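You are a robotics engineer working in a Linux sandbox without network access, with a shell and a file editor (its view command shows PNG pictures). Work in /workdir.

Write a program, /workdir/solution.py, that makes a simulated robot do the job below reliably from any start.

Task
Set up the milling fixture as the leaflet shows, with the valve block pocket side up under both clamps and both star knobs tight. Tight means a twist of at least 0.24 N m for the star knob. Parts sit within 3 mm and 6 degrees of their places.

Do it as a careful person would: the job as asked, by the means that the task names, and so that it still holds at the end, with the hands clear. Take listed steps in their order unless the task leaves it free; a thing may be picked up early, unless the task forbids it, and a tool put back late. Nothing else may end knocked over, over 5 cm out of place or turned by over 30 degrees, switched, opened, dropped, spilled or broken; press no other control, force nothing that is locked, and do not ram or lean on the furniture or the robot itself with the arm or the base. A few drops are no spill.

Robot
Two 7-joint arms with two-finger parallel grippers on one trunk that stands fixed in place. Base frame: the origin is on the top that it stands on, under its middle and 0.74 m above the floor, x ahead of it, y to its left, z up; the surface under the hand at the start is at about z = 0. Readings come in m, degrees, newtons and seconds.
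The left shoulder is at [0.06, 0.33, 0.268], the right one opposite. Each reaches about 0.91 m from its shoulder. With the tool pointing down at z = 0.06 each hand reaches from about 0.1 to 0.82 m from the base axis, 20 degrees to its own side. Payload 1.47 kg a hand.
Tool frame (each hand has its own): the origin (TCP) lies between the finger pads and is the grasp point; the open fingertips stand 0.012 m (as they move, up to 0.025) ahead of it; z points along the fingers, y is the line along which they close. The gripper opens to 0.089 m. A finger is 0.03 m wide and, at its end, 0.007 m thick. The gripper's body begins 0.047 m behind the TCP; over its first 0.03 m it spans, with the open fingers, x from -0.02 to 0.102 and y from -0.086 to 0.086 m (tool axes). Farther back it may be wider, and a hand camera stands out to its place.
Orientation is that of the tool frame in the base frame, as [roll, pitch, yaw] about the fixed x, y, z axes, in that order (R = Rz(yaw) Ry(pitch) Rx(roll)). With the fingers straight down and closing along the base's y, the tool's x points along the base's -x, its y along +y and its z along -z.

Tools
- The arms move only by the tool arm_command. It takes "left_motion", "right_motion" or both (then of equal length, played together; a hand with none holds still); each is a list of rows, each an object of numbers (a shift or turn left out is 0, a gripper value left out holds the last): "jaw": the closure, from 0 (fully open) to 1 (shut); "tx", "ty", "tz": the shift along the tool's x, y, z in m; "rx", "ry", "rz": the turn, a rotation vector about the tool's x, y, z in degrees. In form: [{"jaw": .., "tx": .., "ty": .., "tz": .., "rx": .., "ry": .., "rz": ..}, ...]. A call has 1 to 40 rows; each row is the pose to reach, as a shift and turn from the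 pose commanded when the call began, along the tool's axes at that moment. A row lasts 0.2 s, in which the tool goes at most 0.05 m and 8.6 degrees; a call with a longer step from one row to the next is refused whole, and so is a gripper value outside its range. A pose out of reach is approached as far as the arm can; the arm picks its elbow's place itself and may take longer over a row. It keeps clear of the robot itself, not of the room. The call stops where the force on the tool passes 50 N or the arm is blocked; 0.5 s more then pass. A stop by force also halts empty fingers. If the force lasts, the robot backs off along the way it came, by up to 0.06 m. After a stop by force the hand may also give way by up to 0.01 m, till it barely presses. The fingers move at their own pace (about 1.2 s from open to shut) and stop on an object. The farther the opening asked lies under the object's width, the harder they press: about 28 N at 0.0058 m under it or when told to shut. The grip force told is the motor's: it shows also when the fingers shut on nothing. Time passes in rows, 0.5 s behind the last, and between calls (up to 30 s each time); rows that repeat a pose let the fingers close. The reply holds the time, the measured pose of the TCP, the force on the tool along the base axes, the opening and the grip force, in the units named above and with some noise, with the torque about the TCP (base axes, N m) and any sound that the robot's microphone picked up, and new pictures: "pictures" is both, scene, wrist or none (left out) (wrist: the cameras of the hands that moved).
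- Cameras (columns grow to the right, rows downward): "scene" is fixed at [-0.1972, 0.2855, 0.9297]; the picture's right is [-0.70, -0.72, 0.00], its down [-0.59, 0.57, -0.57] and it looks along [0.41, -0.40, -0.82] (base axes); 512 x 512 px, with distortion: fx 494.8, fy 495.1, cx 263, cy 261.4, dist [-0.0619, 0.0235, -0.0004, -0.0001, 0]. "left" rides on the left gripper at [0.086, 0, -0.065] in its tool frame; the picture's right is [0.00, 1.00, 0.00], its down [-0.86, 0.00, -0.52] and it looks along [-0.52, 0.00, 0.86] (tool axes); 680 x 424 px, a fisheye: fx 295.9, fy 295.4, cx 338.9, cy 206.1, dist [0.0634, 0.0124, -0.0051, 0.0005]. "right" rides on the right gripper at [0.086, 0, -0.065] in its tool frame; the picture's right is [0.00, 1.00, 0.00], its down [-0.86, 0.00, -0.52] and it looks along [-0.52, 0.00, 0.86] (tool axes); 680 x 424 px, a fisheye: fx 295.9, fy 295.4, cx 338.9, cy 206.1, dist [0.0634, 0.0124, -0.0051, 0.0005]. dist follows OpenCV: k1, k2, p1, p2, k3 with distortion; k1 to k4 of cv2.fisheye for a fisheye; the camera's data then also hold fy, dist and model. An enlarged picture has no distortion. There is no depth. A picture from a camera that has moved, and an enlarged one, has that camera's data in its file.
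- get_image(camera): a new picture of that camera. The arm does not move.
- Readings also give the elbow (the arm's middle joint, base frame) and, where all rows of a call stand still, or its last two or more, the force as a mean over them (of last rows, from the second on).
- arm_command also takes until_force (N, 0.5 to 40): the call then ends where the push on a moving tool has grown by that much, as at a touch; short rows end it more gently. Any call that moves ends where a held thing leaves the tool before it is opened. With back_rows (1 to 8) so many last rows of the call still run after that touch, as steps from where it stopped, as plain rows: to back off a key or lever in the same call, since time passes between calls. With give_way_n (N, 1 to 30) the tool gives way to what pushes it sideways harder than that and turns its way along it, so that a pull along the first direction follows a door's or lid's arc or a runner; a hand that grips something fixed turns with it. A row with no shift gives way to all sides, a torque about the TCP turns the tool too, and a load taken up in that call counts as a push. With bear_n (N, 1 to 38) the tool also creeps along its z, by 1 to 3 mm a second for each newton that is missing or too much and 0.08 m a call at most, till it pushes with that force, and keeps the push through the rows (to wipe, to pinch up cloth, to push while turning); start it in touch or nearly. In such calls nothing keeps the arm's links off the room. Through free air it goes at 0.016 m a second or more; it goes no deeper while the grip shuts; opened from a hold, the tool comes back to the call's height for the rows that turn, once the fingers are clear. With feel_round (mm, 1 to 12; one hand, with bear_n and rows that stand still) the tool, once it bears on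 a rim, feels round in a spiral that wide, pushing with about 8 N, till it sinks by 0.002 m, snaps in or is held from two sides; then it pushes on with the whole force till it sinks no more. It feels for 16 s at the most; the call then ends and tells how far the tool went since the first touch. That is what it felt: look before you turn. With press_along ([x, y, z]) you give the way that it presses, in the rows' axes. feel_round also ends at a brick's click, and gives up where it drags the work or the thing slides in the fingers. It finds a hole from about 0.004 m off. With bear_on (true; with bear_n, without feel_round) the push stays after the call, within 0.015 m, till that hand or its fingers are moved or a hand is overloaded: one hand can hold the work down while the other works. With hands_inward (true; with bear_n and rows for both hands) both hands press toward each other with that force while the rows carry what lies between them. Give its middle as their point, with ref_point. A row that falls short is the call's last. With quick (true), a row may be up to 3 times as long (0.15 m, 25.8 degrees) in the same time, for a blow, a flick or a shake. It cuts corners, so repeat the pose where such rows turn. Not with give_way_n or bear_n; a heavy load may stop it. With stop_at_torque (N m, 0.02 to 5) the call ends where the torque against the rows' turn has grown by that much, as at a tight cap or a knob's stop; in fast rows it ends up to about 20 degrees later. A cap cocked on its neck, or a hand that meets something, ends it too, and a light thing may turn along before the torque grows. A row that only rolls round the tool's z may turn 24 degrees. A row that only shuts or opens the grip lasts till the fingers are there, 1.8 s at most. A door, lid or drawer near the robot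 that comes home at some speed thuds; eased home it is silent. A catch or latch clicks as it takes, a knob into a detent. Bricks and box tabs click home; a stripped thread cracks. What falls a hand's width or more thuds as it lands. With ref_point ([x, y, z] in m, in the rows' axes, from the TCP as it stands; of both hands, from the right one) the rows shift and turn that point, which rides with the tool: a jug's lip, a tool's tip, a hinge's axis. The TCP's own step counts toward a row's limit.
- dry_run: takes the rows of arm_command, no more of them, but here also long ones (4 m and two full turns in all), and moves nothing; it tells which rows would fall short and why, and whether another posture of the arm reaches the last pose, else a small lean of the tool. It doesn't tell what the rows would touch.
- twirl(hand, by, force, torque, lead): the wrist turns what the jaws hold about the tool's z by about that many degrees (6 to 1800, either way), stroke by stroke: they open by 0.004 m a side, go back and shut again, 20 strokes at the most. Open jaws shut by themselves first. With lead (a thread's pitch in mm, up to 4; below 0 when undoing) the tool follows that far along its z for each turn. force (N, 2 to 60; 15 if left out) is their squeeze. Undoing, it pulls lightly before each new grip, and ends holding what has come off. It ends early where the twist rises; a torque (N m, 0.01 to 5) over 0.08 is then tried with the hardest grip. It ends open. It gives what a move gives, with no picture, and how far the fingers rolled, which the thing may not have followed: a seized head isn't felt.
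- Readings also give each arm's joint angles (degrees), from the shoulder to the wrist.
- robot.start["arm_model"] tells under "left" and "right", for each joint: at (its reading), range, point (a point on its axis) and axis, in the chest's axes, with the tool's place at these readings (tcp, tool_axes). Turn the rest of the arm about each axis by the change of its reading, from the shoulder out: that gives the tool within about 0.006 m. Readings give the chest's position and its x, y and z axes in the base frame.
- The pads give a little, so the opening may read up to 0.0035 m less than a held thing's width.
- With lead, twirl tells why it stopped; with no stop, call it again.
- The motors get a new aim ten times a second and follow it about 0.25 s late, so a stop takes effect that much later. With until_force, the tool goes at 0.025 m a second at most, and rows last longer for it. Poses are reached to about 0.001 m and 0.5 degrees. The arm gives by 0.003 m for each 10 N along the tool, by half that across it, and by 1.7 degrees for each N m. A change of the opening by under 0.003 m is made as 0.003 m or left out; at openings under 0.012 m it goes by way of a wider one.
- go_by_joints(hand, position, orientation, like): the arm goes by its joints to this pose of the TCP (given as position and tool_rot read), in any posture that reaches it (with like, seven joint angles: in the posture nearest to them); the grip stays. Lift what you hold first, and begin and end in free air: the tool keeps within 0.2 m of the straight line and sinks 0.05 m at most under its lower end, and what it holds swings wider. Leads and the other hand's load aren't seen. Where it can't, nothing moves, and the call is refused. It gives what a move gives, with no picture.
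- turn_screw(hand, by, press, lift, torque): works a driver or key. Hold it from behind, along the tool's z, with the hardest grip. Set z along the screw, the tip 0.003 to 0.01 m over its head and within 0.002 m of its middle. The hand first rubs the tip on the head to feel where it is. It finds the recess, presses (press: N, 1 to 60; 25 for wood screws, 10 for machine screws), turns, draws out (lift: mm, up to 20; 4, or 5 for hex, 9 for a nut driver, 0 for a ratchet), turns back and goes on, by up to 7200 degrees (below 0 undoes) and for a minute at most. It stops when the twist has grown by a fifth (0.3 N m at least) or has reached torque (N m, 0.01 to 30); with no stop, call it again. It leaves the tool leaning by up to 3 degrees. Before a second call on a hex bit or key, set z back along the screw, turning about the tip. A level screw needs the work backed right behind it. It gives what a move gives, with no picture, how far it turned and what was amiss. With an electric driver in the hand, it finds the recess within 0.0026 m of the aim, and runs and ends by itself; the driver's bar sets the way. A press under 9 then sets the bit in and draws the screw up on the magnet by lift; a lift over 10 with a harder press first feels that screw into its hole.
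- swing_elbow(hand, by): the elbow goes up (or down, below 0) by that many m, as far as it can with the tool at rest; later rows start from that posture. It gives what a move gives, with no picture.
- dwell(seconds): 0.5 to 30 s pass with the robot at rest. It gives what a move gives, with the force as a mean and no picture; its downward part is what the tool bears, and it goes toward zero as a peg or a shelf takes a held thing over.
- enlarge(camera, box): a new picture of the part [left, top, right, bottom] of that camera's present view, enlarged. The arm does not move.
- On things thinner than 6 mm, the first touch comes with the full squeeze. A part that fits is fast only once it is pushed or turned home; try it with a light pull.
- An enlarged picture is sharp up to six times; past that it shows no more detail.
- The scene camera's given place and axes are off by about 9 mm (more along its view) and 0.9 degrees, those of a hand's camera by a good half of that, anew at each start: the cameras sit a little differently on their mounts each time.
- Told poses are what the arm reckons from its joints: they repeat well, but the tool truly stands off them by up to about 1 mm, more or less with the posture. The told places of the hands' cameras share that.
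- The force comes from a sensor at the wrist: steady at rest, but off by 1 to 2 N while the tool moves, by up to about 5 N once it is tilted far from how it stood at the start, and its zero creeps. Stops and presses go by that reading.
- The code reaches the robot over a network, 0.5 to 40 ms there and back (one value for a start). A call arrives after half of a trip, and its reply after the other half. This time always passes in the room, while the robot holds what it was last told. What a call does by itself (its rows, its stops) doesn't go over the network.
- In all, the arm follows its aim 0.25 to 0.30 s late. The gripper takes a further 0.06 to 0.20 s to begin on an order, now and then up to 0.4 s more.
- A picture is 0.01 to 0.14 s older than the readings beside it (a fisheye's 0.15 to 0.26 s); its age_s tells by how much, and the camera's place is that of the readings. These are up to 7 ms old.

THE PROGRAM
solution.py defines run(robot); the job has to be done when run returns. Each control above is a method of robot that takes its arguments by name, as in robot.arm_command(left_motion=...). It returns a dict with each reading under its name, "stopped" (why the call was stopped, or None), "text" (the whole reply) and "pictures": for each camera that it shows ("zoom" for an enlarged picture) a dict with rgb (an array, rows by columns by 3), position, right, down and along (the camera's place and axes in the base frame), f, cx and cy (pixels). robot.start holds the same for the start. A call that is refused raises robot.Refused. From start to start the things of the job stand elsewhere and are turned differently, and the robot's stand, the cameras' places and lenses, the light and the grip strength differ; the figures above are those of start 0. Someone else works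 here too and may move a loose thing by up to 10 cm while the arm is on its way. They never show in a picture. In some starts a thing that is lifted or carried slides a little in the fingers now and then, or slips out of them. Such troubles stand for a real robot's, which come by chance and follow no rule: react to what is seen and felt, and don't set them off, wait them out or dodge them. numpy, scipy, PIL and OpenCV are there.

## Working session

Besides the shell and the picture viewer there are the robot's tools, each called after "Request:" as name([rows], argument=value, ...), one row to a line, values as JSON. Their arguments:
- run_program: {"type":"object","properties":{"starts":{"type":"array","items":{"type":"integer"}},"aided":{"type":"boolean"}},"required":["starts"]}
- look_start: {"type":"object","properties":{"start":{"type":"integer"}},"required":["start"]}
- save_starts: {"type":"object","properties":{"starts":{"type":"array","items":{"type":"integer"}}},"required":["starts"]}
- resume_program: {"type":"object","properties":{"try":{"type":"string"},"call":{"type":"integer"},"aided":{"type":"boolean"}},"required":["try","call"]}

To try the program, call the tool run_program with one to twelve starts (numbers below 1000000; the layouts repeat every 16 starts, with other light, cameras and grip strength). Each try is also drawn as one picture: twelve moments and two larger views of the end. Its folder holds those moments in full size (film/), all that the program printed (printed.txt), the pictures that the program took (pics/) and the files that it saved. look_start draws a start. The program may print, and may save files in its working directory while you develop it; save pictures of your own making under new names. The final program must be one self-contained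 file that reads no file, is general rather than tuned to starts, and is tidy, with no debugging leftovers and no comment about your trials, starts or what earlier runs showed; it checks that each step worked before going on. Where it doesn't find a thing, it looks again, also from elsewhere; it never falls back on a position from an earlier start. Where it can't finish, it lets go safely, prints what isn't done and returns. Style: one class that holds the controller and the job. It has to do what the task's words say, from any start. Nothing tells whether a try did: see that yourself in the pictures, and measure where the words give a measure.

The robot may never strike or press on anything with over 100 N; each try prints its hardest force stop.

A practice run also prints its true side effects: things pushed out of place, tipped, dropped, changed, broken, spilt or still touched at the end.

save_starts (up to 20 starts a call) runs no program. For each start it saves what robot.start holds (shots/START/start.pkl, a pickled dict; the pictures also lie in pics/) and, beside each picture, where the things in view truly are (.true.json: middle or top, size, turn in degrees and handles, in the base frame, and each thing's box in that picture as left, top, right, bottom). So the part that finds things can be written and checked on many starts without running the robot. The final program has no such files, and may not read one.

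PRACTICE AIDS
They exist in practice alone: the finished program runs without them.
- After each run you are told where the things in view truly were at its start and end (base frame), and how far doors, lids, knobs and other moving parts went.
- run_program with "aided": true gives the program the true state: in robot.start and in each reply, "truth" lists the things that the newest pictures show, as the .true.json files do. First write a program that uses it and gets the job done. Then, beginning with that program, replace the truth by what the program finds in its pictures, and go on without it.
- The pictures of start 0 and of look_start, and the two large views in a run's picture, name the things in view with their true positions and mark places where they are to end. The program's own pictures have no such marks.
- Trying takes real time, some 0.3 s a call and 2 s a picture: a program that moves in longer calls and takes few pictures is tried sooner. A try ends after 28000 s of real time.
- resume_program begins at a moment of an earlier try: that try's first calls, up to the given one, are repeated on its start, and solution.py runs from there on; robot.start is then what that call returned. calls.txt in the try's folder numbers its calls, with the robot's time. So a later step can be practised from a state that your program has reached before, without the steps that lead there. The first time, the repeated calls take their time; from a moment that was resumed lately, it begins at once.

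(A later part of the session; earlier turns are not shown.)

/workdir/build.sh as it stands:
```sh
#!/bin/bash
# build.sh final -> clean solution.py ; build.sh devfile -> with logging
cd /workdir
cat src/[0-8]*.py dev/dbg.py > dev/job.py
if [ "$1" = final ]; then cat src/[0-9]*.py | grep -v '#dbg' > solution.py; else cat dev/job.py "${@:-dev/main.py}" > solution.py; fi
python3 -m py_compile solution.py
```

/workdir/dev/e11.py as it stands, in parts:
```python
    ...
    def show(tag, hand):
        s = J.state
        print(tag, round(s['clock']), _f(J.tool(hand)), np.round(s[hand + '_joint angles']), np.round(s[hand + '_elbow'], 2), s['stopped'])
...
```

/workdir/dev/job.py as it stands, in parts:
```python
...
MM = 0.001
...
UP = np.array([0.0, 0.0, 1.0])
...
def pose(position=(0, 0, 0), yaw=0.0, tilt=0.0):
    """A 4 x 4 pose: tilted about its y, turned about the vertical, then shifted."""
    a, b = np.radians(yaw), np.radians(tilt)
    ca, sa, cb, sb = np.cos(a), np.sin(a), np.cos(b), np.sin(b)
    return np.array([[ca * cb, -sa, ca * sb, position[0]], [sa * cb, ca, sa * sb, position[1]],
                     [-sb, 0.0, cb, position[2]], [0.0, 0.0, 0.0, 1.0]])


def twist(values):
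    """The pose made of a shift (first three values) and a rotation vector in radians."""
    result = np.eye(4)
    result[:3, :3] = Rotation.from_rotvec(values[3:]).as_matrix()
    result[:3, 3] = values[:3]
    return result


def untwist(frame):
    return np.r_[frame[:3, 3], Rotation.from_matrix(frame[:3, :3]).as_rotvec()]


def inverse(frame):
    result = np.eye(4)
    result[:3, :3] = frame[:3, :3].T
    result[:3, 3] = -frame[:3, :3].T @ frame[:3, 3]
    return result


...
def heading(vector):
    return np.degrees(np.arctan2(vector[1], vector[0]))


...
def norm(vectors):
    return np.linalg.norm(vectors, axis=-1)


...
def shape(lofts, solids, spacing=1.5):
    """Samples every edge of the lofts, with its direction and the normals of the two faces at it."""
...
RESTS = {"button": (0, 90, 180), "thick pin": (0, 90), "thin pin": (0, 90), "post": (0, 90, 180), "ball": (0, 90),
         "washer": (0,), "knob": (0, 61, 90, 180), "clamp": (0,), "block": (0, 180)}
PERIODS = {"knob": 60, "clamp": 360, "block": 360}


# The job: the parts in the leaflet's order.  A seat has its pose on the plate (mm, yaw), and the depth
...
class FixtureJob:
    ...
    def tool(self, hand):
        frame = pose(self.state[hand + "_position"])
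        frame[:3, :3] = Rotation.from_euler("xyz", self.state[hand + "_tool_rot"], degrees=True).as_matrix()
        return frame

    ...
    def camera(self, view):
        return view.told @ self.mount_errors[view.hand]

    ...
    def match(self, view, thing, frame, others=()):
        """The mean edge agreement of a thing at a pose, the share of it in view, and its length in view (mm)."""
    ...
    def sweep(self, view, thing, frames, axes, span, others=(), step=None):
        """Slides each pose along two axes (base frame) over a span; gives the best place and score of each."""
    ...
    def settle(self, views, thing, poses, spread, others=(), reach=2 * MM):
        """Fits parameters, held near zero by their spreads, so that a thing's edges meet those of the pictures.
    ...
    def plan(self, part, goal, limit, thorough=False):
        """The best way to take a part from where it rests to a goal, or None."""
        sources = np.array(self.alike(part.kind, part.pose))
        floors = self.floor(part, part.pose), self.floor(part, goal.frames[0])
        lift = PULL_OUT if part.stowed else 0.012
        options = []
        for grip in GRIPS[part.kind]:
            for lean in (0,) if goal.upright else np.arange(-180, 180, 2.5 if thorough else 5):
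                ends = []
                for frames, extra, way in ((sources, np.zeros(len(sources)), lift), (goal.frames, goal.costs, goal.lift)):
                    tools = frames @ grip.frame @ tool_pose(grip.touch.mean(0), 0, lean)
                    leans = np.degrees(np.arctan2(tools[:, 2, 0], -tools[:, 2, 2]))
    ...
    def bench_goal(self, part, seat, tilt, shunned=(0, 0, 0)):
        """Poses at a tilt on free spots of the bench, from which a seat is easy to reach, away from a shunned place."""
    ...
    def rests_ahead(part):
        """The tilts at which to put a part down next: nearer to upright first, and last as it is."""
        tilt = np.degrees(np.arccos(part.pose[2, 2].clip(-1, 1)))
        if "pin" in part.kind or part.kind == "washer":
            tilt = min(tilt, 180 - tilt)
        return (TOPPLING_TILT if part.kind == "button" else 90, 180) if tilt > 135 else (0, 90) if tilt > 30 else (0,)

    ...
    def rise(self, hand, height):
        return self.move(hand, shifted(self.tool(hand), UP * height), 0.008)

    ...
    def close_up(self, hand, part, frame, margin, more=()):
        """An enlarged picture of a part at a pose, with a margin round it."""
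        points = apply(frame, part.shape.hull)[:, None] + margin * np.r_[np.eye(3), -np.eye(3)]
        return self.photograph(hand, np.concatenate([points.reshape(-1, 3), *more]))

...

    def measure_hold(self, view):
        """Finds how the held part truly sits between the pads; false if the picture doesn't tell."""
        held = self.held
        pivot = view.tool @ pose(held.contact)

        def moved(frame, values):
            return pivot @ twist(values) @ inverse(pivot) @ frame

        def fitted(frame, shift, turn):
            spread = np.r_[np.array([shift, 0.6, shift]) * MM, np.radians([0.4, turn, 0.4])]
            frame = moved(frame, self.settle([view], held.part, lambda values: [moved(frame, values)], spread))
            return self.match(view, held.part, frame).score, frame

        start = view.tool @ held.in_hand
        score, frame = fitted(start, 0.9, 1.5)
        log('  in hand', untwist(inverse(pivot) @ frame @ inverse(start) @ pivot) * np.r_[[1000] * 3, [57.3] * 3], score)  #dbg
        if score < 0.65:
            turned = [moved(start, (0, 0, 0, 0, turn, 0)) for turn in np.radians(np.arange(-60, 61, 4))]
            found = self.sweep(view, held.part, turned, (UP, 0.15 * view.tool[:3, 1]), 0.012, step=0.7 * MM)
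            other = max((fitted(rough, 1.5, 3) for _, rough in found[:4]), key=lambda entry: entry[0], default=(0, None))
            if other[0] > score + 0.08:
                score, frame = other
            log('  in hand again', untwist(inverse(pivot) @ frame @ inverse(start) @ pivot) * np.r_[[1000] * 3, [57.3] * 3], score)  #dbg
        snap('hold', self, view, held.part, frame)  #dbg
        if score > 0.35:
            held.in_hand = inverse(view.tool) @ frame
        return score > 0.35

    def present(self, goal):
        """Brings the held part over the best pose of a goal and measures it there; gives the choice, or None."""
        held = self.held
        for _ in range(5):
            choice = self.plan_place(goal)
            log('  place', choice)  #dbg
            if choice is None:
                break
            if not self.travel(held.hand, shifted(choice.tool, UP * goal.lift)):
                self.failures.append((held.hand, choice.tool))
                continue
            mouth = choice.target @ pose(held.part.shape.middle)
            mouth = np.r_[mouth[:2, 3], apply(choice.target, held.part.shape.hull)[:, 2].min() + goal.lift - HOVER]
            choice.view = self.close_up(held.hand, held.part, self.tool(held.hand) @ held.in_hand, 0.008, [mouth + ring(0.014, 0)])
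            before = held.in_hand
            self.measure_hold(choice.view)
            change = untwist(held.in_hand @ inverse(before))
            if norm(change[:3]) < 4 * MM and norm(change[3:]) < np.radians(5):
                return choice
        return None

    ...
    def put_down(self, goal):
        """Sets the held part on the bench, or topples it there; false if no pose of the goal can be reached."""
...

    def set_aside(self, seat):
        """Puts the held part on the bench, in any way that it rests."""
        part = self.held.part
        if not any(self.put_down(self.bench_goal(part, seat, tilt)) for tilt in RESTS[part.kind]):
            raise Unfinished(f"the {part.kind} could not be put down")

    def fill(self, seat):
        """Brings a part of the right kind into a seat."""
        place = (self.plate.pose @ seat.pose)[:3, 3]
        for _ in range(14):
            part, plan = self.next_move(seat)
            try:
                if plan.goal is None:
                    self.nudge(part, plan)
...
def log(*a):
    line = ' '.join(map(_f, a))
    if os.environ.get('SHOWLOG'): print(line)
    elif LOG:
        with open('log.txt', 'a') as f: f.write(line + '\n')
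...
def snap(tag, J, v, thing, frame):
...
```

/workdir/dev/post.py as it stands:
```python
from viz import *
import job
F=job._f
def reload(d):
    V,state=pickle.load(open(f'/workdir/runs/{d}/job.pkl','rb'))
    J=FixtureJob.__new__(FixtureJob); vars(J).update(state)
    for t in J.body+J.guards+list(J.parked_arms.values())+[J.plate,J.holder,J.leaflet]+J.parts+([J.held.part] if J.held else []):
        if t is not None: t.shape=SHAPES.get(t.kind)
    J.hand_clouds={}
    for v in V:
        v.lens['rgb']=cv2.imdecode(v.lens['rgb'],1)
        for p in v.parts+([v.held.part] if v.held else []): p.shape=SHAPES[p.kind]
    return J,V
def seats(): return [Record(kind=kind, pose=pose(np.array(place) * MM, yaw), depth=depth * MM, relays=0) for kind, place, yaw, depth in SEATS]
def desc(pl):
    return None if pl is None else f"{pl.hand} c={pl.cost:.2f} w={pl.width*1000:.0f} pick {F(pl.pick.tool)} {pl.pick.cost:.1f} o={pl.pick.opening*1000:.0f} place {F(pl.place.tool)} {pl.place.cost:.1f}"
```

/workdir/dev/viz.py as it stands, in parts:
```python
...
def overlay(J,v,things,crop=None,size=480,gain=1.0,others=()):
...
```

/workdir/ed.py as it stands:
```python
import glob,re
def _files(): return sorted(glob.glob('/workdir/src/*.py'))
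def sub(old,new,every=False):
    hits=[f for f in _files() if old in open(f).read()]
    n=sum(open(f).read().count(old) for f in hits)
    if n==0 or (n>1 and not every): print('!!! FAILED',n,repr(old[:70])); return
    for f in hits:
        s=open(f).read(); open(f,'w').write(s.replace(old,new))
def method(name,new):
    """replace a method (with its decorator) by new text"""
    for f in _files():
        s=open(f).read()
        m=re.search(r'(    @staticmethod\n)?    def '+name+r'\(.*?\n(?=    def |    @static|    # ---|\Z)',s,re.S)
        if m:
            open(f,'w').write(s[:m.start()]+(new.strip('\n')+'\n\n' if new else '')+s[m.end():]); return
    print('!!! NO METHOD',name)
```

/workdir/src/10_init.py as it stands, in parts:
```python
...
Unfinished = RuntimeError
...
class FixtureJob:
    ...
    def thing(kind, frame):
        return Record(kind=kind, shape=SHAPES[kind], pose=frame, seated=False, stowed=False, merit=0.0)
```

```bash
cd /workdir && cat > tmp/e.py <<'EOF'
from ed import *
method('measure_hold', '''
    def measure_hold(self, views):
        """Finds how the held part truly sits between the pads; false if it takes another picture to tell.

        Of two pictures with different backgrounds, poses far from the expected one are tried too.
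        """
        held, pivot, others = self.held, pose(self.held.contact), [self.plate] + self.parts

        def moved(in_hand, values):
            return pivot @ twist(values) @ inverse(pivot) @ in_hand

        def surprise(in_hand):
            change = untwist(inverse(pivot) @ in_hand @ inverse(held.in_hand) @ pivot)
            return 0.012 * norm(change[:3]) / MM + 0.004 * np.degrees(norm(change[3:]))

        def fitted(rough, shift, turn):
            spread = np.r_[np.array([shift, 0.6, shift]) * MM, np.radians([0.4, turn, 0.4])]
            in_hand = moved(rough, self.settle(views, held.part, lambda values: [view.tool @ moved(rough, values) for view in views],
                                               spread, others))
            scores = [self.match(view, held.part, view.tool @ in_hand, others).score for view in views]
            return np.mean(scores) - surprise(in_hand), in_hand

        fits = [fitted(held.in_hand, 0.9, 1.5)]
        for view in views if len(views) > 1 else ():
            for span, turns in ((3 * MM, range(-4, 5, 2)), (0.012, range(-60, 61, 4))):
                frames = [view.tool @ moved(held.in_hand, (0, 0, 0, 0, turn, 0)) for turn in np.radians(turns)]
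                found = [(score, inverse(view.tool) @ frame)
                         for score, frame in self.sweep(view, held.part, frames, (UP, 0.6 * view.tool[:3, 1] * 3 * MM / span), span,
                                                        others, span / 17)]
                found.sort(key=lambda entry: surprise(entry[1]) - entry[0])
                fits += [fitted(rough, 1.5, 3) for _, rough in found[:3]]
        score, in_hand = max(fits, key=lambda fit: fit[0])
        log('  in hand' + ' again' * (len(views) > 1), untwist(inverse(pivot) @ in_hand @ inverse(held.in_hand) @ pivot) * np.r_[[1000] * 3, [57.3] * 3], score, fits[0][0])  #dbg
        snap('hold', self, views[-1], held.part, views[-1].tool @ in_hand)  #dbg
        if score < (0.62 if len(views) == 1 else 0.33):
            return False
        held.in_hand = in_hand
        return True
''')
sub('''            self.measure_hold(choice.view)
''','''            if not self.measure_hold([choice.view]):
                self.rise(held.hand, 0.025)
                self.measure_hold([choice.view, self.close_up(held.hand, held.part, self.tool(held.hand) @ before, 0.012)])
''')
method('alike', '''
    @staticmethod
    def alike(kind, frame):
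        """The poses in which a part looks the same, turned about its axis; one that lies gets those with its y level."""
        axis = frame[:3, 2]
        if PERIODS.get(kind) == 360:
            return [frame]
        if abs(axis[2]) > 0.95:
            return [frame @ pose(yaw=yaw) for yaw in range(0, 360, PERIODS.get(kind, 10))]
        level = pose(frame[:3, 3], heading(axis), np.degrees(np.arccos(axis[2])))
        return [level, level @ pose(yaw=180)]
''')
sub('''        sources = np.array(self.alike(part.kind, part.pose))
''','''        flips = [np.eye(4)] + [pose(2 * part.shape.middle, tilt=180)] * (part.kind in REVERSIBLE)
        sources = np.array([frame for flip in flips for frame in self.alike(part.kind, part.pose @ flip)])
''')
sub('''PERIODS = {"knob": 60, "clamp": 360, "block": 360}
''','''PERIODS = {"knob": 60, "clamp": 360, "block": 360}
REVERSIBLE = ("thick pin", "thin pin", "washer")
''')
sub('''        if "pin" in part.kind or part.kind == "washer":
            tilt = min''','''        if part.kind in REVERSIBLE:
            tilt = min''')
method('set_aside', '''
    def set_aside(self, seat):
        """Puts the held part on the bench, in any way that it rests; if need be, it falls the last millimetres."""
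        part = self.held.part
        for drop in (0, 0.006, 0.015):
            for tilt in RESTS[part.kind]:
                goal = self.bench_goal(part, seat, tilt)
                goal.frames[:, 2, 3] += drop
                goal.topples = drop > 0
                if self.put_down(goal):
                    return
        raise Unfinished(f"the {part.kind} could not be put down")
''')
EOF
python3 tmp/e.py; ./build.sh; grep -n "snap(" src/*.py | head; cat dev/t18.py | head -40
```

```text
src/60_handle.py:54:        snap('hover', self, view, part, frame)  #dbg
src/60_handle.py:127:        snap('hold', self, views[-1], held.part, views[-1].tool @ in_hand)  #dbg
src/60_handle.py:191:        snap('seat', self, view, part, frame)  #dbg
from post import *
import sys
J,V=reload(sys.argv[1]); J.failures=[]; J.phantoms=[]
rng=np.random.default_rng(int(sys.argv[2]))
S=seats()
J.parts=[]
for kind in RESTS:
    seat=next(s for s in S if s.kind==kind)
    for tilt in RESTS[kind][1:]:
        while 1:
            spot=np.array([rng.uniform(.15,.5),rng.uniform(-.6,.6),0])
            if J.room('left',spot[None,None]+UP*.012,[],table=False)[0]>SHAPES[kind].reach+0.01: break
        part=J.thing(kind,resting(kind,spot,rng.uniform(0,360),tilt)); J.parts=[part]
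        out=[]; seat.relays=0
        for k in range(5):
            t=time.time(); pl=J.plan_next(part,seat)
            if pl is None: out.append('NONE'); break
            out.append(f"{pl.hand[0]} c{pl.cost:.1f} w{pl.width*1000:.0f} l{yaw_and_lean(pl.tool)[1]:.0f}>{yaw_and_lean(pl.place.tool)[1]:.0f} {time.time()-t:.0f}s")
            if pl.goal.seat: out.append('SEAT'); break
            seat.relays+=1; part.pose=pl.place.tool@pl.in_hand
            out.append(f"t{np.degrees(np.arccos(part.pose[2,2].clip(-1,1))):.0f}")
            if pl.goal.topples: part.pose=resting(kind,middle(part)*(1,1,0),heading(part.pose[:3,2]),90)
        print(kind,tilt,spot.round(2),' | '.join(out))
        J.parts=[]
```

```bash
cd /workdir && cat > tmp/e.py <<'EOF'
from ed import *
sub('''            for span, turns in ((3 * MM, range(-4, 5, 2)), (0.012, range(-60, 61, 4))):
                frames = [view.tool @ moved(held.in_hand, (0, 0, 0, 0, turn, 0)) for turn in np.radians(turns)]
                found = [(score, inverse(view.tool) @ frame)
                         for score, frame in self.sweep(view, held.part, frames, (UP, 0.6 * view.tool[:3, 1] * 3 * MM / span), span,
                                                        others, span / 17)]
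''','''            for way, span, turns in ((self.camera(view)[:3, 1], 3 * MM, range(-4, 5, 2)), (UP, 0.012, range(-60, 61, 4))):
                frames = [view.tool @ moved(held.in_hand, (0, 0, 0, 0, turn, 0)) for turn in np.radians(turns)]
                found = self.sweep(view, held.part, frames, (way, view.tool[:3, 1] * 2 * MM / span), span, others, span / 15)
                found = [(score, inverse(view.tool) @ frame) for score, frame in found]
''')
EOF
python3 tmp/e.py; ./build.sh; cat > dev/t22.py <<'EOF'
from post import *
import re
job.snap=lambda *a:None
ims=[]
for run,sn in (('019_start5',12),('019_start5',13),('019_start9',54),('022_start12',1),('024_start2',21),('024_start7',1),('024_start7',35),('024_start7',45)):
    if not os.path.exists(f'/workdir/runs/{run}/job.pkl'): continue
    txt=open(f'/workdir/runs/{run}/log.txt').read()
    k=int(re.findall(r'\[view (\d+)',txt.split(f'[snap {sn} ]')[0])[-1])
    J,V=reload(run); v=V[k]; J.parts=v.parts; J.held=v.held
    J.parts=[p for p in J.parts if norm(p.pose-v.held.part.pose).max()>1e-6]
    t=time.time(); print(run,sn); J.measure_hold([v]); J.measure_hold([v,v]); print(time.time()-t)
    ims.append(overlay(J,v,[J.thing(v.held.part.kind,v.tool@J.held.in_hand)],size=400,others=[J.plate]))
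    del V
show(ims,4)
EOF
cd dev && SHOWLOG=1 python3 t22.py
```

```text
Traceback (most recent call last):
  File "/workdir/dev/t22.py", line 9, in <module>
    J,V=reload(run); v=V[k]; J.parts=v.parts; J.held=v.held
        ~~~~~~^^^^^
  File "/workdir/dev/post.py", line 7, in reload
    for t in J.body+J.guards+list(J.parked_arms.values())+[J.plate,J.holder,J.leaflet]+J.parts+([J.held.part] if J.held else []):
             ^^^^^^
AttributeError: 'FixtureJob' object has no attribute 'body'
```

View /workdir/tmp/a.png

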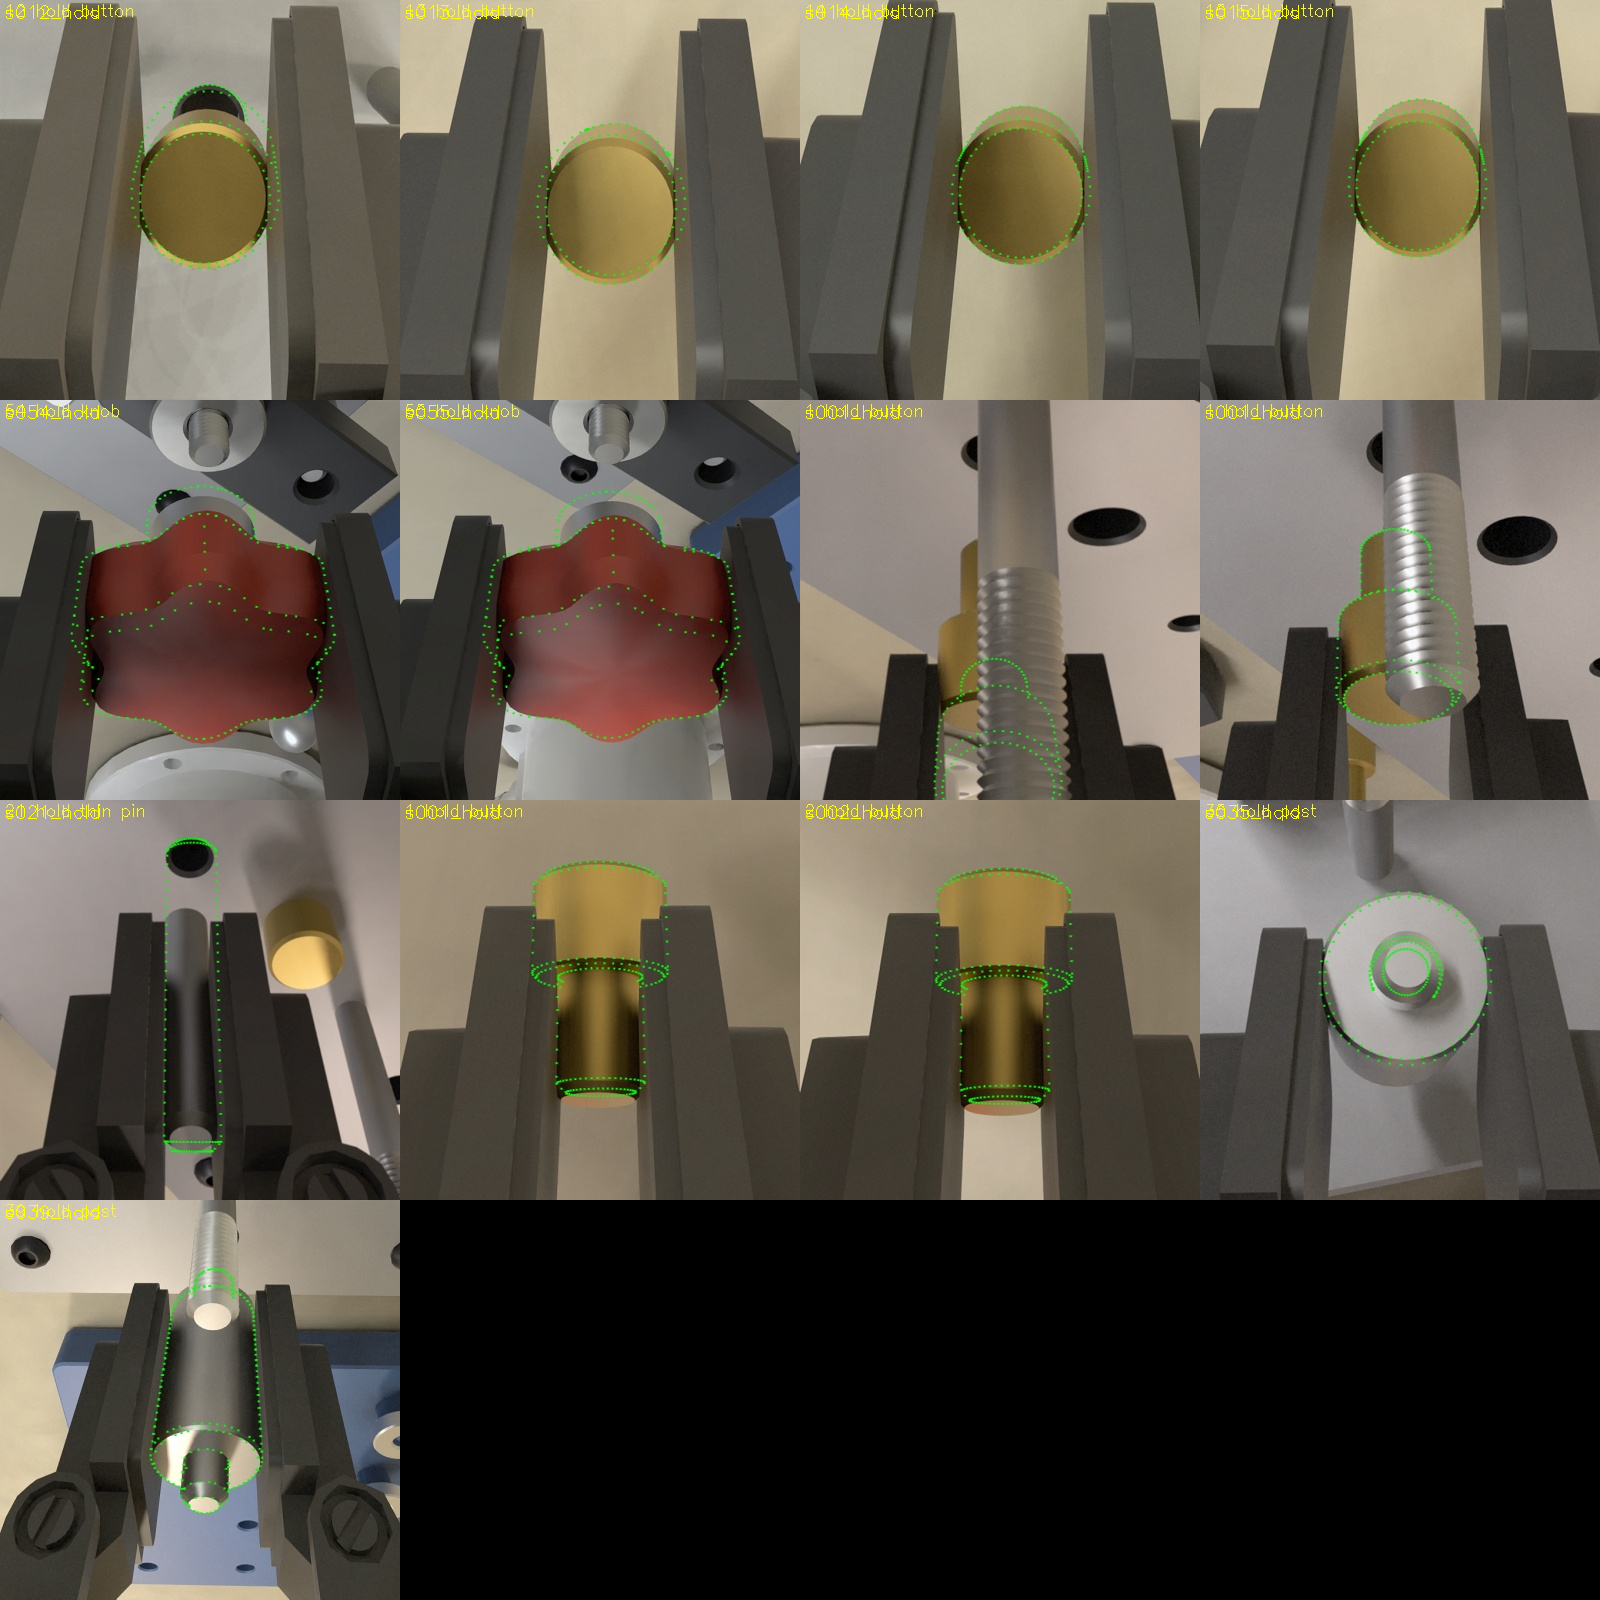

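```bash
cd /workdir/dev && sed -i 's/    for t in J.body+J.guards+list(J.parked_arms.values())+/    for k,d in (("body",[]),("guards",[]),("parked_arms",{})): vars(J).setdefault(k,d)\n    for t in J.body+J.guards+list(J.parked_arms.values())+/' post.py && SHOWLOG=1 python3 t22.py
```

```text
019_start5 12
  in hand [ 0.044  -0.1065  0.364   0.0061 -0.7704  0.005 ] 0.3964 0.3964
  in hand again [-1.251  -0.552  -1.9064 -0.2598  0.5502 -0.2189] 0.7375 0.3957
0.978055477142334
019_start5 13
  in hand [ 0.0011  0.0745 -0.1249  0.0133 -0.1188  0.0099] 0.3286 0.3286
  in hand again [ -1.1729   0.0549   0.2074   0.0902 -15.5225   0.0693] 0.6574 0.3251
0.9679245948791504
019_start9 54
  in hand [-0.6888 -0.6734 -0.4817  0.1038  0.0721  0.0274] 0.6873 0.6873
  in hand again [-0.0866 -0.0035  0.0666  0.0516 -0.0572  0.0824] 0.702 0.702
1.4342741966247559
022_start12 1
  in hand [ 0.0023 -0.181   0.0723  0.0018 -0.2122 -0.0019] 0.3132 0.3132
  in hand again [ 0.8203 -1.2512 -0.3633 -0.1055 -0.4752  0.0637] 0.5753 0.221
0.9966487884521484
024_start2 21
  in hand [ 0.5044 -0.5661 -0.1255  0.3212 -0.3209  0.0044] 0.3464 0.3464
  in hand again [-2.8703 -1.3336 -1.4798  0.1607  1.0107 -0.0048] 0.7039 0.3483
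1.124756097793579
024_start7 1
  in hand [-0.0422 -0.0282  0.0829  0.0399  0.0206 -0.0314] 0.4211 0.4211
  in hand again [ 1.2367 -0.177  -1.9335 -0.2206  1.9565  0.1483] 0.5349 0.4315
1.4795336723327637
024_start7 35
  in hand [-0.6489 -0.55   -0.5609 -0.0377  0.137  -0.0434] 0.5425 0.5425
  in hand again [-1.1023 -0.9958 -0.1312  0.2373 -0.3161  0.28  ] 0.6644 0.5976
1.9610826969146729
024_start7 45
  in hand [0.3585 0.5934 0.3447 0.066  0.1297 0.0576] 0.2095 0.2095
  in hand again [ 1.7947  1.916  -0.2076 -0.0148  0.1859 -0.0818] 0.7994 0.7115
2.341261625289917
```

View /workdir/tmp/a.png

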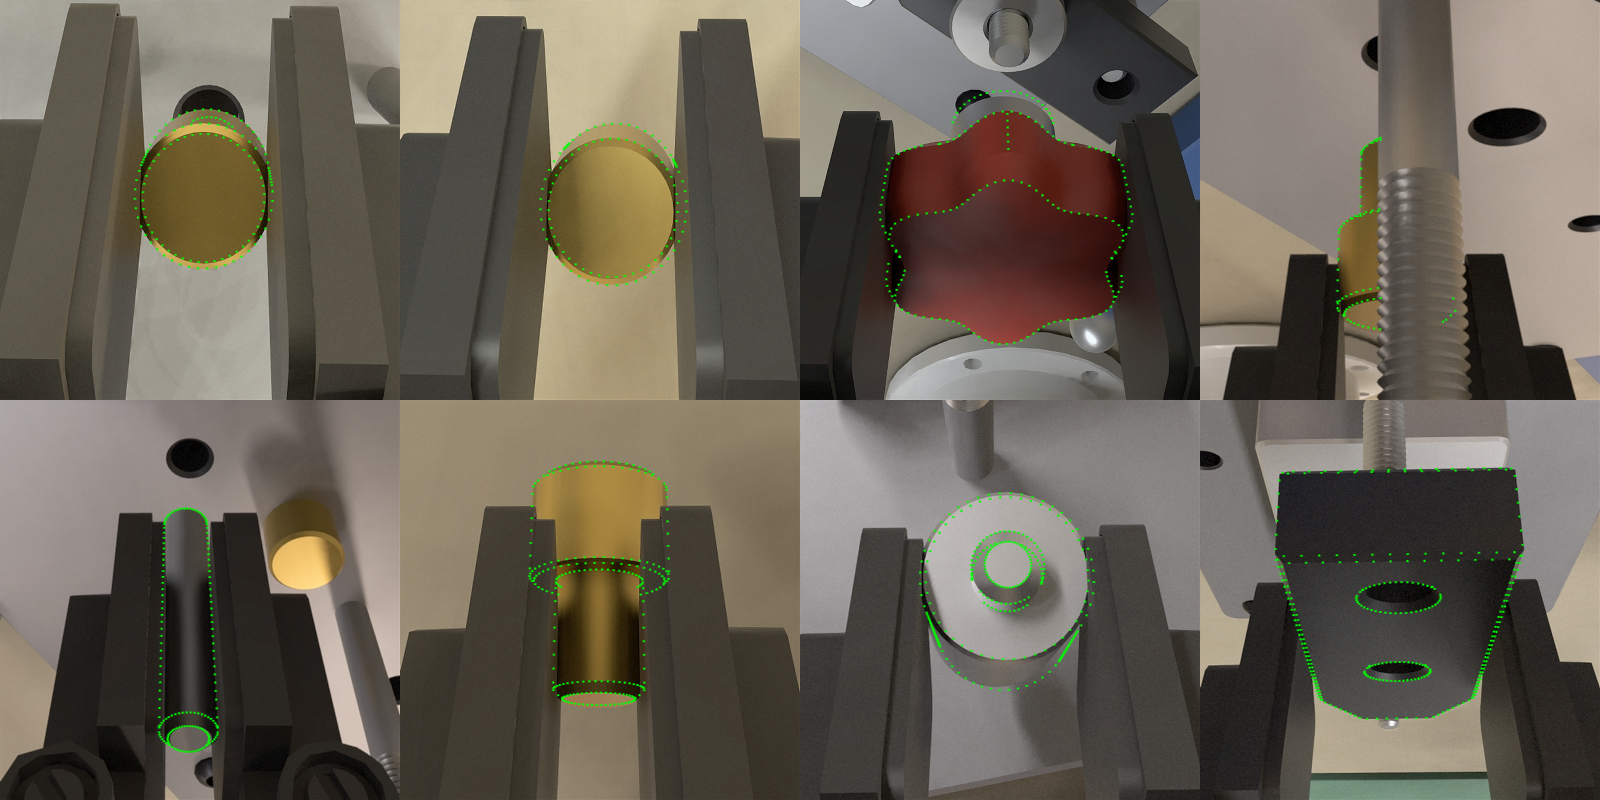

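Request:
run_program(starts=[10,11,13,14,15,6])

```text
start 10: the program ran to its end; ended at 1021 s after 552 calls; force stops 0; side effects: none; picture: runs/025_start10/film.png
truly, at the start (base frame, m): rest button middle [0.427, 0.211, 0.013], turned -21.0 degrees; rest button middle [0.163, 0.151, 0.013], turned 62.0 degrees; rest button middle [0.155, 0.1, 0.013], turned 10.0 degrees; thick locating pin middle [0.466, 0.223, 0.023], turned -80.0 degrees; thin locating pin middle [0.212, -0.03, 0.029], turned -90.0 degrees; tooling ball middle [0.446, -0.024, 0.027], turned -67.0 degrees; valve block middle [0.145, 0.533, 0.012], turned 45.0 degrees; heel post middle [0.4, 0.067, 0.028], turned 106.0 degrees; strap clamp middle [0.386, 0.501, 0.006], turned 16.0 degrees; thick washer middle [0.27, 0.022, 0.032], turned -90.0 degrees; heel post middle [0.221, -0.208, 0.028], turned -97.0 degrees; strap clamp middle [0.396, 0.598, 0.006], turned -72.0 degrees; thick washer middle [0.27, -0.03, 0.032], turned -90.0 degrees; star knob middle [0.424, 0.326, 0.014], turned -10.0 degrees; star knob middle [0.178, 0.331, 0.014], turned -103.0 degrees; leaflet middle [0.597, 0.182, 0.133], turned -91.0 degrees
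truly, at the end (base frame, m): rest button middle [0.298, 0.304, 0.03], turned 38.0 degrees; rest button middle [0.262, 0.304, 0.03], turned 53.0 degrees; rest button middle [0.28, 0.196, 0.03], turned 19.0 degrees; thick locating pin middle [0.268, 0.274, 0.039], turned -151.0 degrees; thin locating pin middle [0.268, 0.224, 0.039], turned -99.0 degrees; tooling ball middle [0.446, -0.024, 0.027], turned -67.0 degrees; valve block middle [0.28, 0.25, 0.054], turned -90.0 degrees; heel post middle [0.28, 0.366, 0.045], turned 76.0 degrees; strap clamp middle [0.28, 0.339, 0.072], turned 90.0 degrees; thick washer middle [0.28, 0.334, 0.081], turned 170.0 degrees; heel post middle [0.28, 0.134, 0.045], turned -136.0 degrees; strap clamp middle [0.28, 0.16, 0.072], turned -90.0 degrees; thick washer middle [0.28, 0.165, 0.081], turned -80.0 degrees; star knob middle [0.28, 0.334, 0.098], turned -16.0 degrees; star knob middle [0.178, 0.331, 0.014], turned -103.0 degrees
Not done: the knob cannot be grasped where it lies. Still to be fitted: knob, ball.
seated 13 views 96 cpu 128 MB 397 {'NO ROUTE': 7, ' feel [': 2, 'NUDGE': 1, 'in hand again': 1}

start 11: the program ran to its end; ended at 1515 s after 732 calls; force stops 15, the hardest at 72 N; side effects: none; picture: runs/025_start11/film.png
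truly, at the start (base frame, m): rest button middle [0.405, -0.124, 0.013], turned -101.0 degrees; rest button middle [0.138, -0.405, 0.013], turned 95.0 degrees; rest button middle [0.354, -0.221, 0.013], turned -68.0 degrees; thick locating pin middle [0.147, -0.227, 0.023], turned 99.0 degrees; thin locating pin middle [0.289, -0.383, 0.029], turned -99.0 degrees; tooling ball middle [0.133, -0.139, 0.027], turned -176.0 degrees; valve block middle [0.139, 0.158, 0.012], turned 86.0 degrees; heel post middle [0.097, -0.421, 0.028], turned -101.0 degrees; strap clamp middle [0.109, -0.032, 0.006], turned -113.0 degrees; thick washer middle [0.355, -0.341, 0.032], turned -99.0 degrees; heel post middle [0.339, -0.271, 0.028], turned 176.0 degrees; strap clamp middle [0.253, 0.088, 0.006], turned -1.0 degrees; thick washer middle [0.347, -0.392, 0.032], turned -99.0 degrees; star knob middle [0.467, 0.244, 0.014], turned -151.0 degrees; star knob middle [0.38, 0.103, 0.014], turned 153.0 degrees; leaflet middle [0.541, -0.06, 0.133], turned -91.0 degrees
truly, at the end (base frame, m): rest button middle [0.212, -0.046, 0.03], turned -160.0 degrees; rest button middle [0.23, -0.154, 0.029], turned -135.0 degrees; rest button middle [0.248, -0.046, 0.029], turned -26.0 degrees; thick locating pin middle [0.218, -0.076, 0.039], turned 50.0 degrees; thin locating pin middle [0.218, -0.126, 0.039], turned -154.0 degrees; tooling ball middle [0.286, -0.1, 0.044], turned -7.0 degrees; valve block middle [0.23, -0.1, 0.054], turned -90.0 degrees; heel post middle [0.23, -0.216, 0.045], turned -61.0 degrees; strap clamp middle [0.23, -0.189, 0.072], turned -90.0 degrees; thick washer middle [0.23, -0.017, 0.081], turned -40.0 degrees; heel post middle [0.23, 0.016, 0.045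], turned -124.0 degrees; strap clamp middle [0.23, -0.01, 0.072], turned 90.0 degrees; thick washer middle [0.23, -0.184, 0.081], turned -48.0 degrees; star knob middle [0.23, -0.184, 0.098], turned 33.0 degrees; star knob middle [0.23, -0.016, 0.098], turned 102.0 degrees
The fixture is set up and both knobs are tight.
seated 15 views 106 cpu 278 MB 365 {'SLIPPED': 1, 'RELAY': 1, 'NOT THERE': 16, 'NOT OUT': 6, ' feel [': 4, 'NUDGE': 2, 'in hand again': 2}

start 13: the program ran to its end; ended at 1286 s after 662 calls; force stops 0; side effects: none; picture: runs/025_start13/film.png
truly, at the start (base frame, m): rest button middle [0.452, -0.31, 0.013], turned 3.0 degrees; rest button middle [0.155, -0.154, 0.013], turned 10.0 degrees; rest button middle [0.176, -0.452, 0.013], turned 7.0 degrees; thick locating pin middle [0.422, -0.026, 0.023], turned -44.0 degrees; thin locating pin middle [0.302, -0.37, 0.029], turned -89.0 degrees; tooling ball middle [0.396, -0.474, 0.027], turned 81.0 degrees; valve block middle [0.145, 0.135, 0.012], turned 157.0 degrees; heel post middle [0.181, -0.24, 0.028], turned -134.0 degrees; strap clamp middle [0.486, 0.19, 0.006], turned -174.0 degrees; thick washer middle [0.359, -0.317, 0.032], turned -89.0 degrees; heel post middle [0.219, -0.567, 0.028], turned 132.0 degrees; strap clamp middle [0.288, 0.067, 0.006], turned -138.0 degrees; thick washer middle [0.36, -0.369, 0.032], turned -89.0 degrees; star knob middle [0.281, 0.197, 0.014], turned 35.0 degrees; star knob middle [0.162, -0.105, 0.014], turned 108.0 degrees; leaflet middle [0.58, -0.158, 0.133], turned -89.0 degrees
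truly, at the end (base frame, m): rest button middle [0.298, -0.096, 0.029], turned 142.0 degrees; rest button middle [0.262, -0.096, 0.03], turned -40.0 degrees; rest button middle [0.28, -0.204, 0.029], turned 117.0 degrees; thick locating pin middle [0.268, -0.126, 0.039], turned -64.0 degrees; thin locating pin middle [0.268, -0.176, 0.039], turned -150.0 degrees; tooling ball middle [0.336, -0.15, 0.044], turned 80.0 degrees; valve block middle [0.28, -0.15, 0.054], turned -90.0 degrees; heel post middle [0.28, -0.034, 0.045], turned 106.0 degrees; strap clamp middle [0.28, -0.24, 0.072], turned -90.0 degrees; thick washer middle [0.28, -0.066, 0.081], turned -81.0 degrees; heel post middle [0.28, -0.266, 0.045], turned 151.0 degrees; strap clamp middle [0.28, -0.06, 0.072], turned 90.0 degrees; thick washer middle [0.28, -0.234, 0.081], turned -133.0 degrees; star knob middle [0.28, -0.234, 0.098], turned -60.0 degrees; star knob middle [0.28, -0.066, 0.098], turned 42.0 degrees
The fixture is set up and both knobs are tight.
seated 15 views 119 cpu 140 MB 382 {' feel [': 5, 'in hand again': 5}

start 14: the program ran to its end; ended at 1400 s after 712 calls; force stops 0; side effects: none; picture: runs/025_start14/film.png
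truly, at the start (base frame, m): rest button middle [0.297, -0.01, 0.008], turned -179.0 degrees; rest button middle [0.157, -0.17, 0.013], turned -164.0 degrees; rest button middle [0.194, -0.068, 0.013], turned 115.0 degrees; thick locating pin middle [0.392, -0.01, 0.023], turned 15.0 degrees; thin locating pin middle [0.295, -0.114, 0.029], turned -90.0 degrees; tooling ball middle [0.4, 0.03, 0.027], turned -141.0 degrees; valve block middle [0.206, 0.402, 0.012], turned 166.0 degrees; heel post middle [0.221, -0.271, 0.01], turned 175.0 degrees; strap clamp middle [0.552, 0.503, 0.006], turned 145.0 degrees; thick washer middle [0.353, -0.062, 0.032], turned -90.0 degrees; heel post middle [0.401, -0.086, 0.028], turned 2.0 degrees; strap clamp middle [0.376, 0.233, 0.006], turned -84.0 degrees; thick washer middle [0.353, -0.114, 0.032], turned -90.0 degrees; star knob middle [0.063, 0.161, 0.014], turned 87.0 degrees; star knob middle [0.359, 0.372, 0.014], turned 96.0 degrees; leaflet middle [0.539, 0.211, 0.133], turned -86.0 degrees
truly, at the end (base frame, m): rest button middle [0.28, 0.096, 0.029], turned 87.0 degrees; rest button middle [0.298, 0.204, 0.03], turned 176.0 degrees; rest button middle [0.262, 0.204, 0.03], turned 164.0 degrees; thick locating pin middle [0.268, 0.174, 0.039], turned 25.0 degrees; thin locating pin middle [0.268, 0.124, 0.039], turned -19.0 degrees; tooling ball middle [0.336, 0.15, 0.044], turned 159.0 degrees; valve block middle [0.281, 0.15, 0.054], turned -90.0 degrees; heel post middle [0.28, 0.034, 0.045], turned 4.0 degrees; strap clamp middle [0.28, 0.06, 0.072], turned -90.0 degrees; thick washer middle [0.28, 0.234, 0.081], turned -60.0 degrees; heel post middle [0.28, 0.266, 0.045], turned 92.0 degrees; strap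 clamp middle [0.28, 0.24, 0.072], turned 90.0 degrees; thick washer middle [0.28, 0.067, 0.081], turned -81.0 degrees; star knob middle [0.28, 0.066, 0.098], turned 88.0 degrees; star knob middle [0.28, 0.234, 0.098], turned 90.0 degrees
The fixture is set up and both knobs are tight.
seated 15 views 102 cpu 144 MB 381 {'RELAY': 6, ' feel [': 3}

start 15: the program ran to its end; ended at 1216 s after 583 calls; force stops 0; side effects: none; picture: runs/025_start15/film.png
truly, at the start (base frame, m): rest button middle [0.366, 0.004, 0.013], turned 31.0 degrees; rest button middle [0.139, -0.258, 0.013], turned -62.0 degrees; rest button middle [0.391, -0.408, 0.013], turned 179.0 degrees; thick locating pin middle [0.394, -0.267, 0.023], turned -143.0 degrees; thin locating pin middle [0.272, -0.287, 0.029], turned -83.0 degrees; tooling ball middle [0.163, -0.15, 0.027], turned -68.0 degrees; valve block middle [0.275, 0.22, 0.012], turned -94.0 degrees; heel post middle [0.432, -0.187, 0.028], turned -148.0 degrees; strap clamp middle [0.066, 0.194, 0.006], turned 126.0 degrees; thick washer middle [0.323, -0.229, 0.032], turned -83.0 degrees; heel post middle [0.373, -0.165, 0.028], turned 31.0 degrees; strap clamp middle [0.178, 0.117, 0.006], turned 172.0 degrees; thick washer middle [0.329, -0.28, 0.032], turned -83.0 degrees; star knob middle [0.359, 0.372, 0.014], turned 48.0 degrees; star knob middle [0.432, 0.248, 0.014], turned -142.0 degrees; leaflet middle [0.586, 0.035, 0.133], turned -93.0 degrees
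truly, at the end (base frame, m): rest button middle [0.262, 0.004, 0.03], turned 92.0 degrees; rest button middle [0.298, 0.004, 0.029], turned -171.0 degrees; rest button middle [0.28, -0.104, 0.029], turned -71.0 degrees; thick locating pin middle [0.268, -0.026, 0.039], turned -72.0 degrees; thin locating pin middle [0.268, -0.076, 0.039], turned -79.0 degrees; tooling ball middle [0.336, -0.05, 0.044], turned 12.0 degrees; valve block middle [0.281, -0.05, 0.054], turned -90.0 degrees; heel post middle [0.28, -0.166, 0.045], turned 153.0 degrees; strap clamp middle [0.28, -0.14, 0.072], turned -90.0 degrees; thick washer middle [0.28, 0.034, 0.081], turned -71.0 degrees; heel post middle [0.28, 0.066, 0.045], turned 122.0 degrees; strap clamp middle [0.28, 0.04, 0.072], turned 90.0 degrees; thick washer middle [0.28, -0.134, 0.081], turned -80.0 degrees; star knob middle [0.28, 0.034, 0.098], turned 164.0 degrees
The fixture is set up and both knobs are tight.
seated 15 views 90 cpu 108 MB 380 {' feel [': 5, 'in hand again': 2}

start 6: the program ran to its end; ended at 1246 s after 613 calls; force stops 0; side effects: none; picture: runs/025_start6/film.png
truly, at the start (base frame, m): rest button middle [0.165, -0.155, 0.013], turned 161.0 degrees; rest button middle [0.379, -0.457, 0.013], turned 3.0 degrees; rest button middle [0.175, -0.282, 0.013], turned -47.0 degrees; thick locating pin middle [0.406, 0.018, 0.023], turned -164.0 degrees; thin locating pin middle [0.381, -0.315, 0.029], turned -100.0 degrees; tooling ball middle [0.277, -0.373, 0.027], turned 90.0 degrees; valve block middle [0.116, 0.171, 0.012], turned 118.0 degrees; heel post middle [0.146, -0.208, 0.028], turned -164.0 degrees; strap clamp middle [0.297, 0.401, 0.006], turned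 -3.0 degrees; thick washer middle [0.448, -0.274, 0.032], turned -100.0 degrees; heel post middle [0.366, -0.188, 0.028], turned 32.0 degrees; strap clamp middle [0.397, -0.074, 0.006], turned 70.0 degrees; thick washer middle [0.438, -0.326, 0.032], turned -100.0 degrees; star knob middle [0.32, 0.114, 0.014], turned -81.0 degrees; star knob middle [0.353, 0.23, 0.014], turned -168.0 degrees; leaflet middle [0.574, 0.047, 0.133], turned -87.0 degrees
truly, at the end (base frame, m): rest button middle [0.262, 0.004, 0.03], turned 120.0 degrees; rest button middle [0.28, -0.104, 0.029], turned 172.0 degrees; rest button middle [0.298, 0.004, 0.029], turned -138.0 degrees; thick locating pin middle [0.268, -0.026, 0.039], turned -132.0 degrees; thin locating pin middle [0.268, -0.076, 0.039], turned -50.0 degrees; tooling ball middle [0.336, -0.05, 0.044], turned 101.0 degrees; valve block middle [0.28, -0.05, 0.054], turned -90.0 degrees; heel post middle [0.28, -0.166, 0.045], turned 77.0 degrees; strap clamp middle [0.28, -0.14, 0.072], turned -90.0 degrees; thick washer middle [0.28, 0.034, 0.081], turned -50.0 degrees; heel post middle [0.28, 0.066, 0.045], turned 143.0 degrees; strap clamp middle [0.28, 0.04, 0.072], turned 90.0 degrees; thick washer middle [0.28, -0.134, 0.081], turned -60.0 degrees; star knob middle [0.28, 0.034, 0.098], turned -151.0 degrees; star knob middle [0.28, -0.134, 0.098], turned 144.0 degrees
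The fixture is set up and both knobs are tight.
seated 15 views 100 cpu 106 MB 381 {'RELAY': 1, ' feel [': 6, 'in hand again': 1}
```

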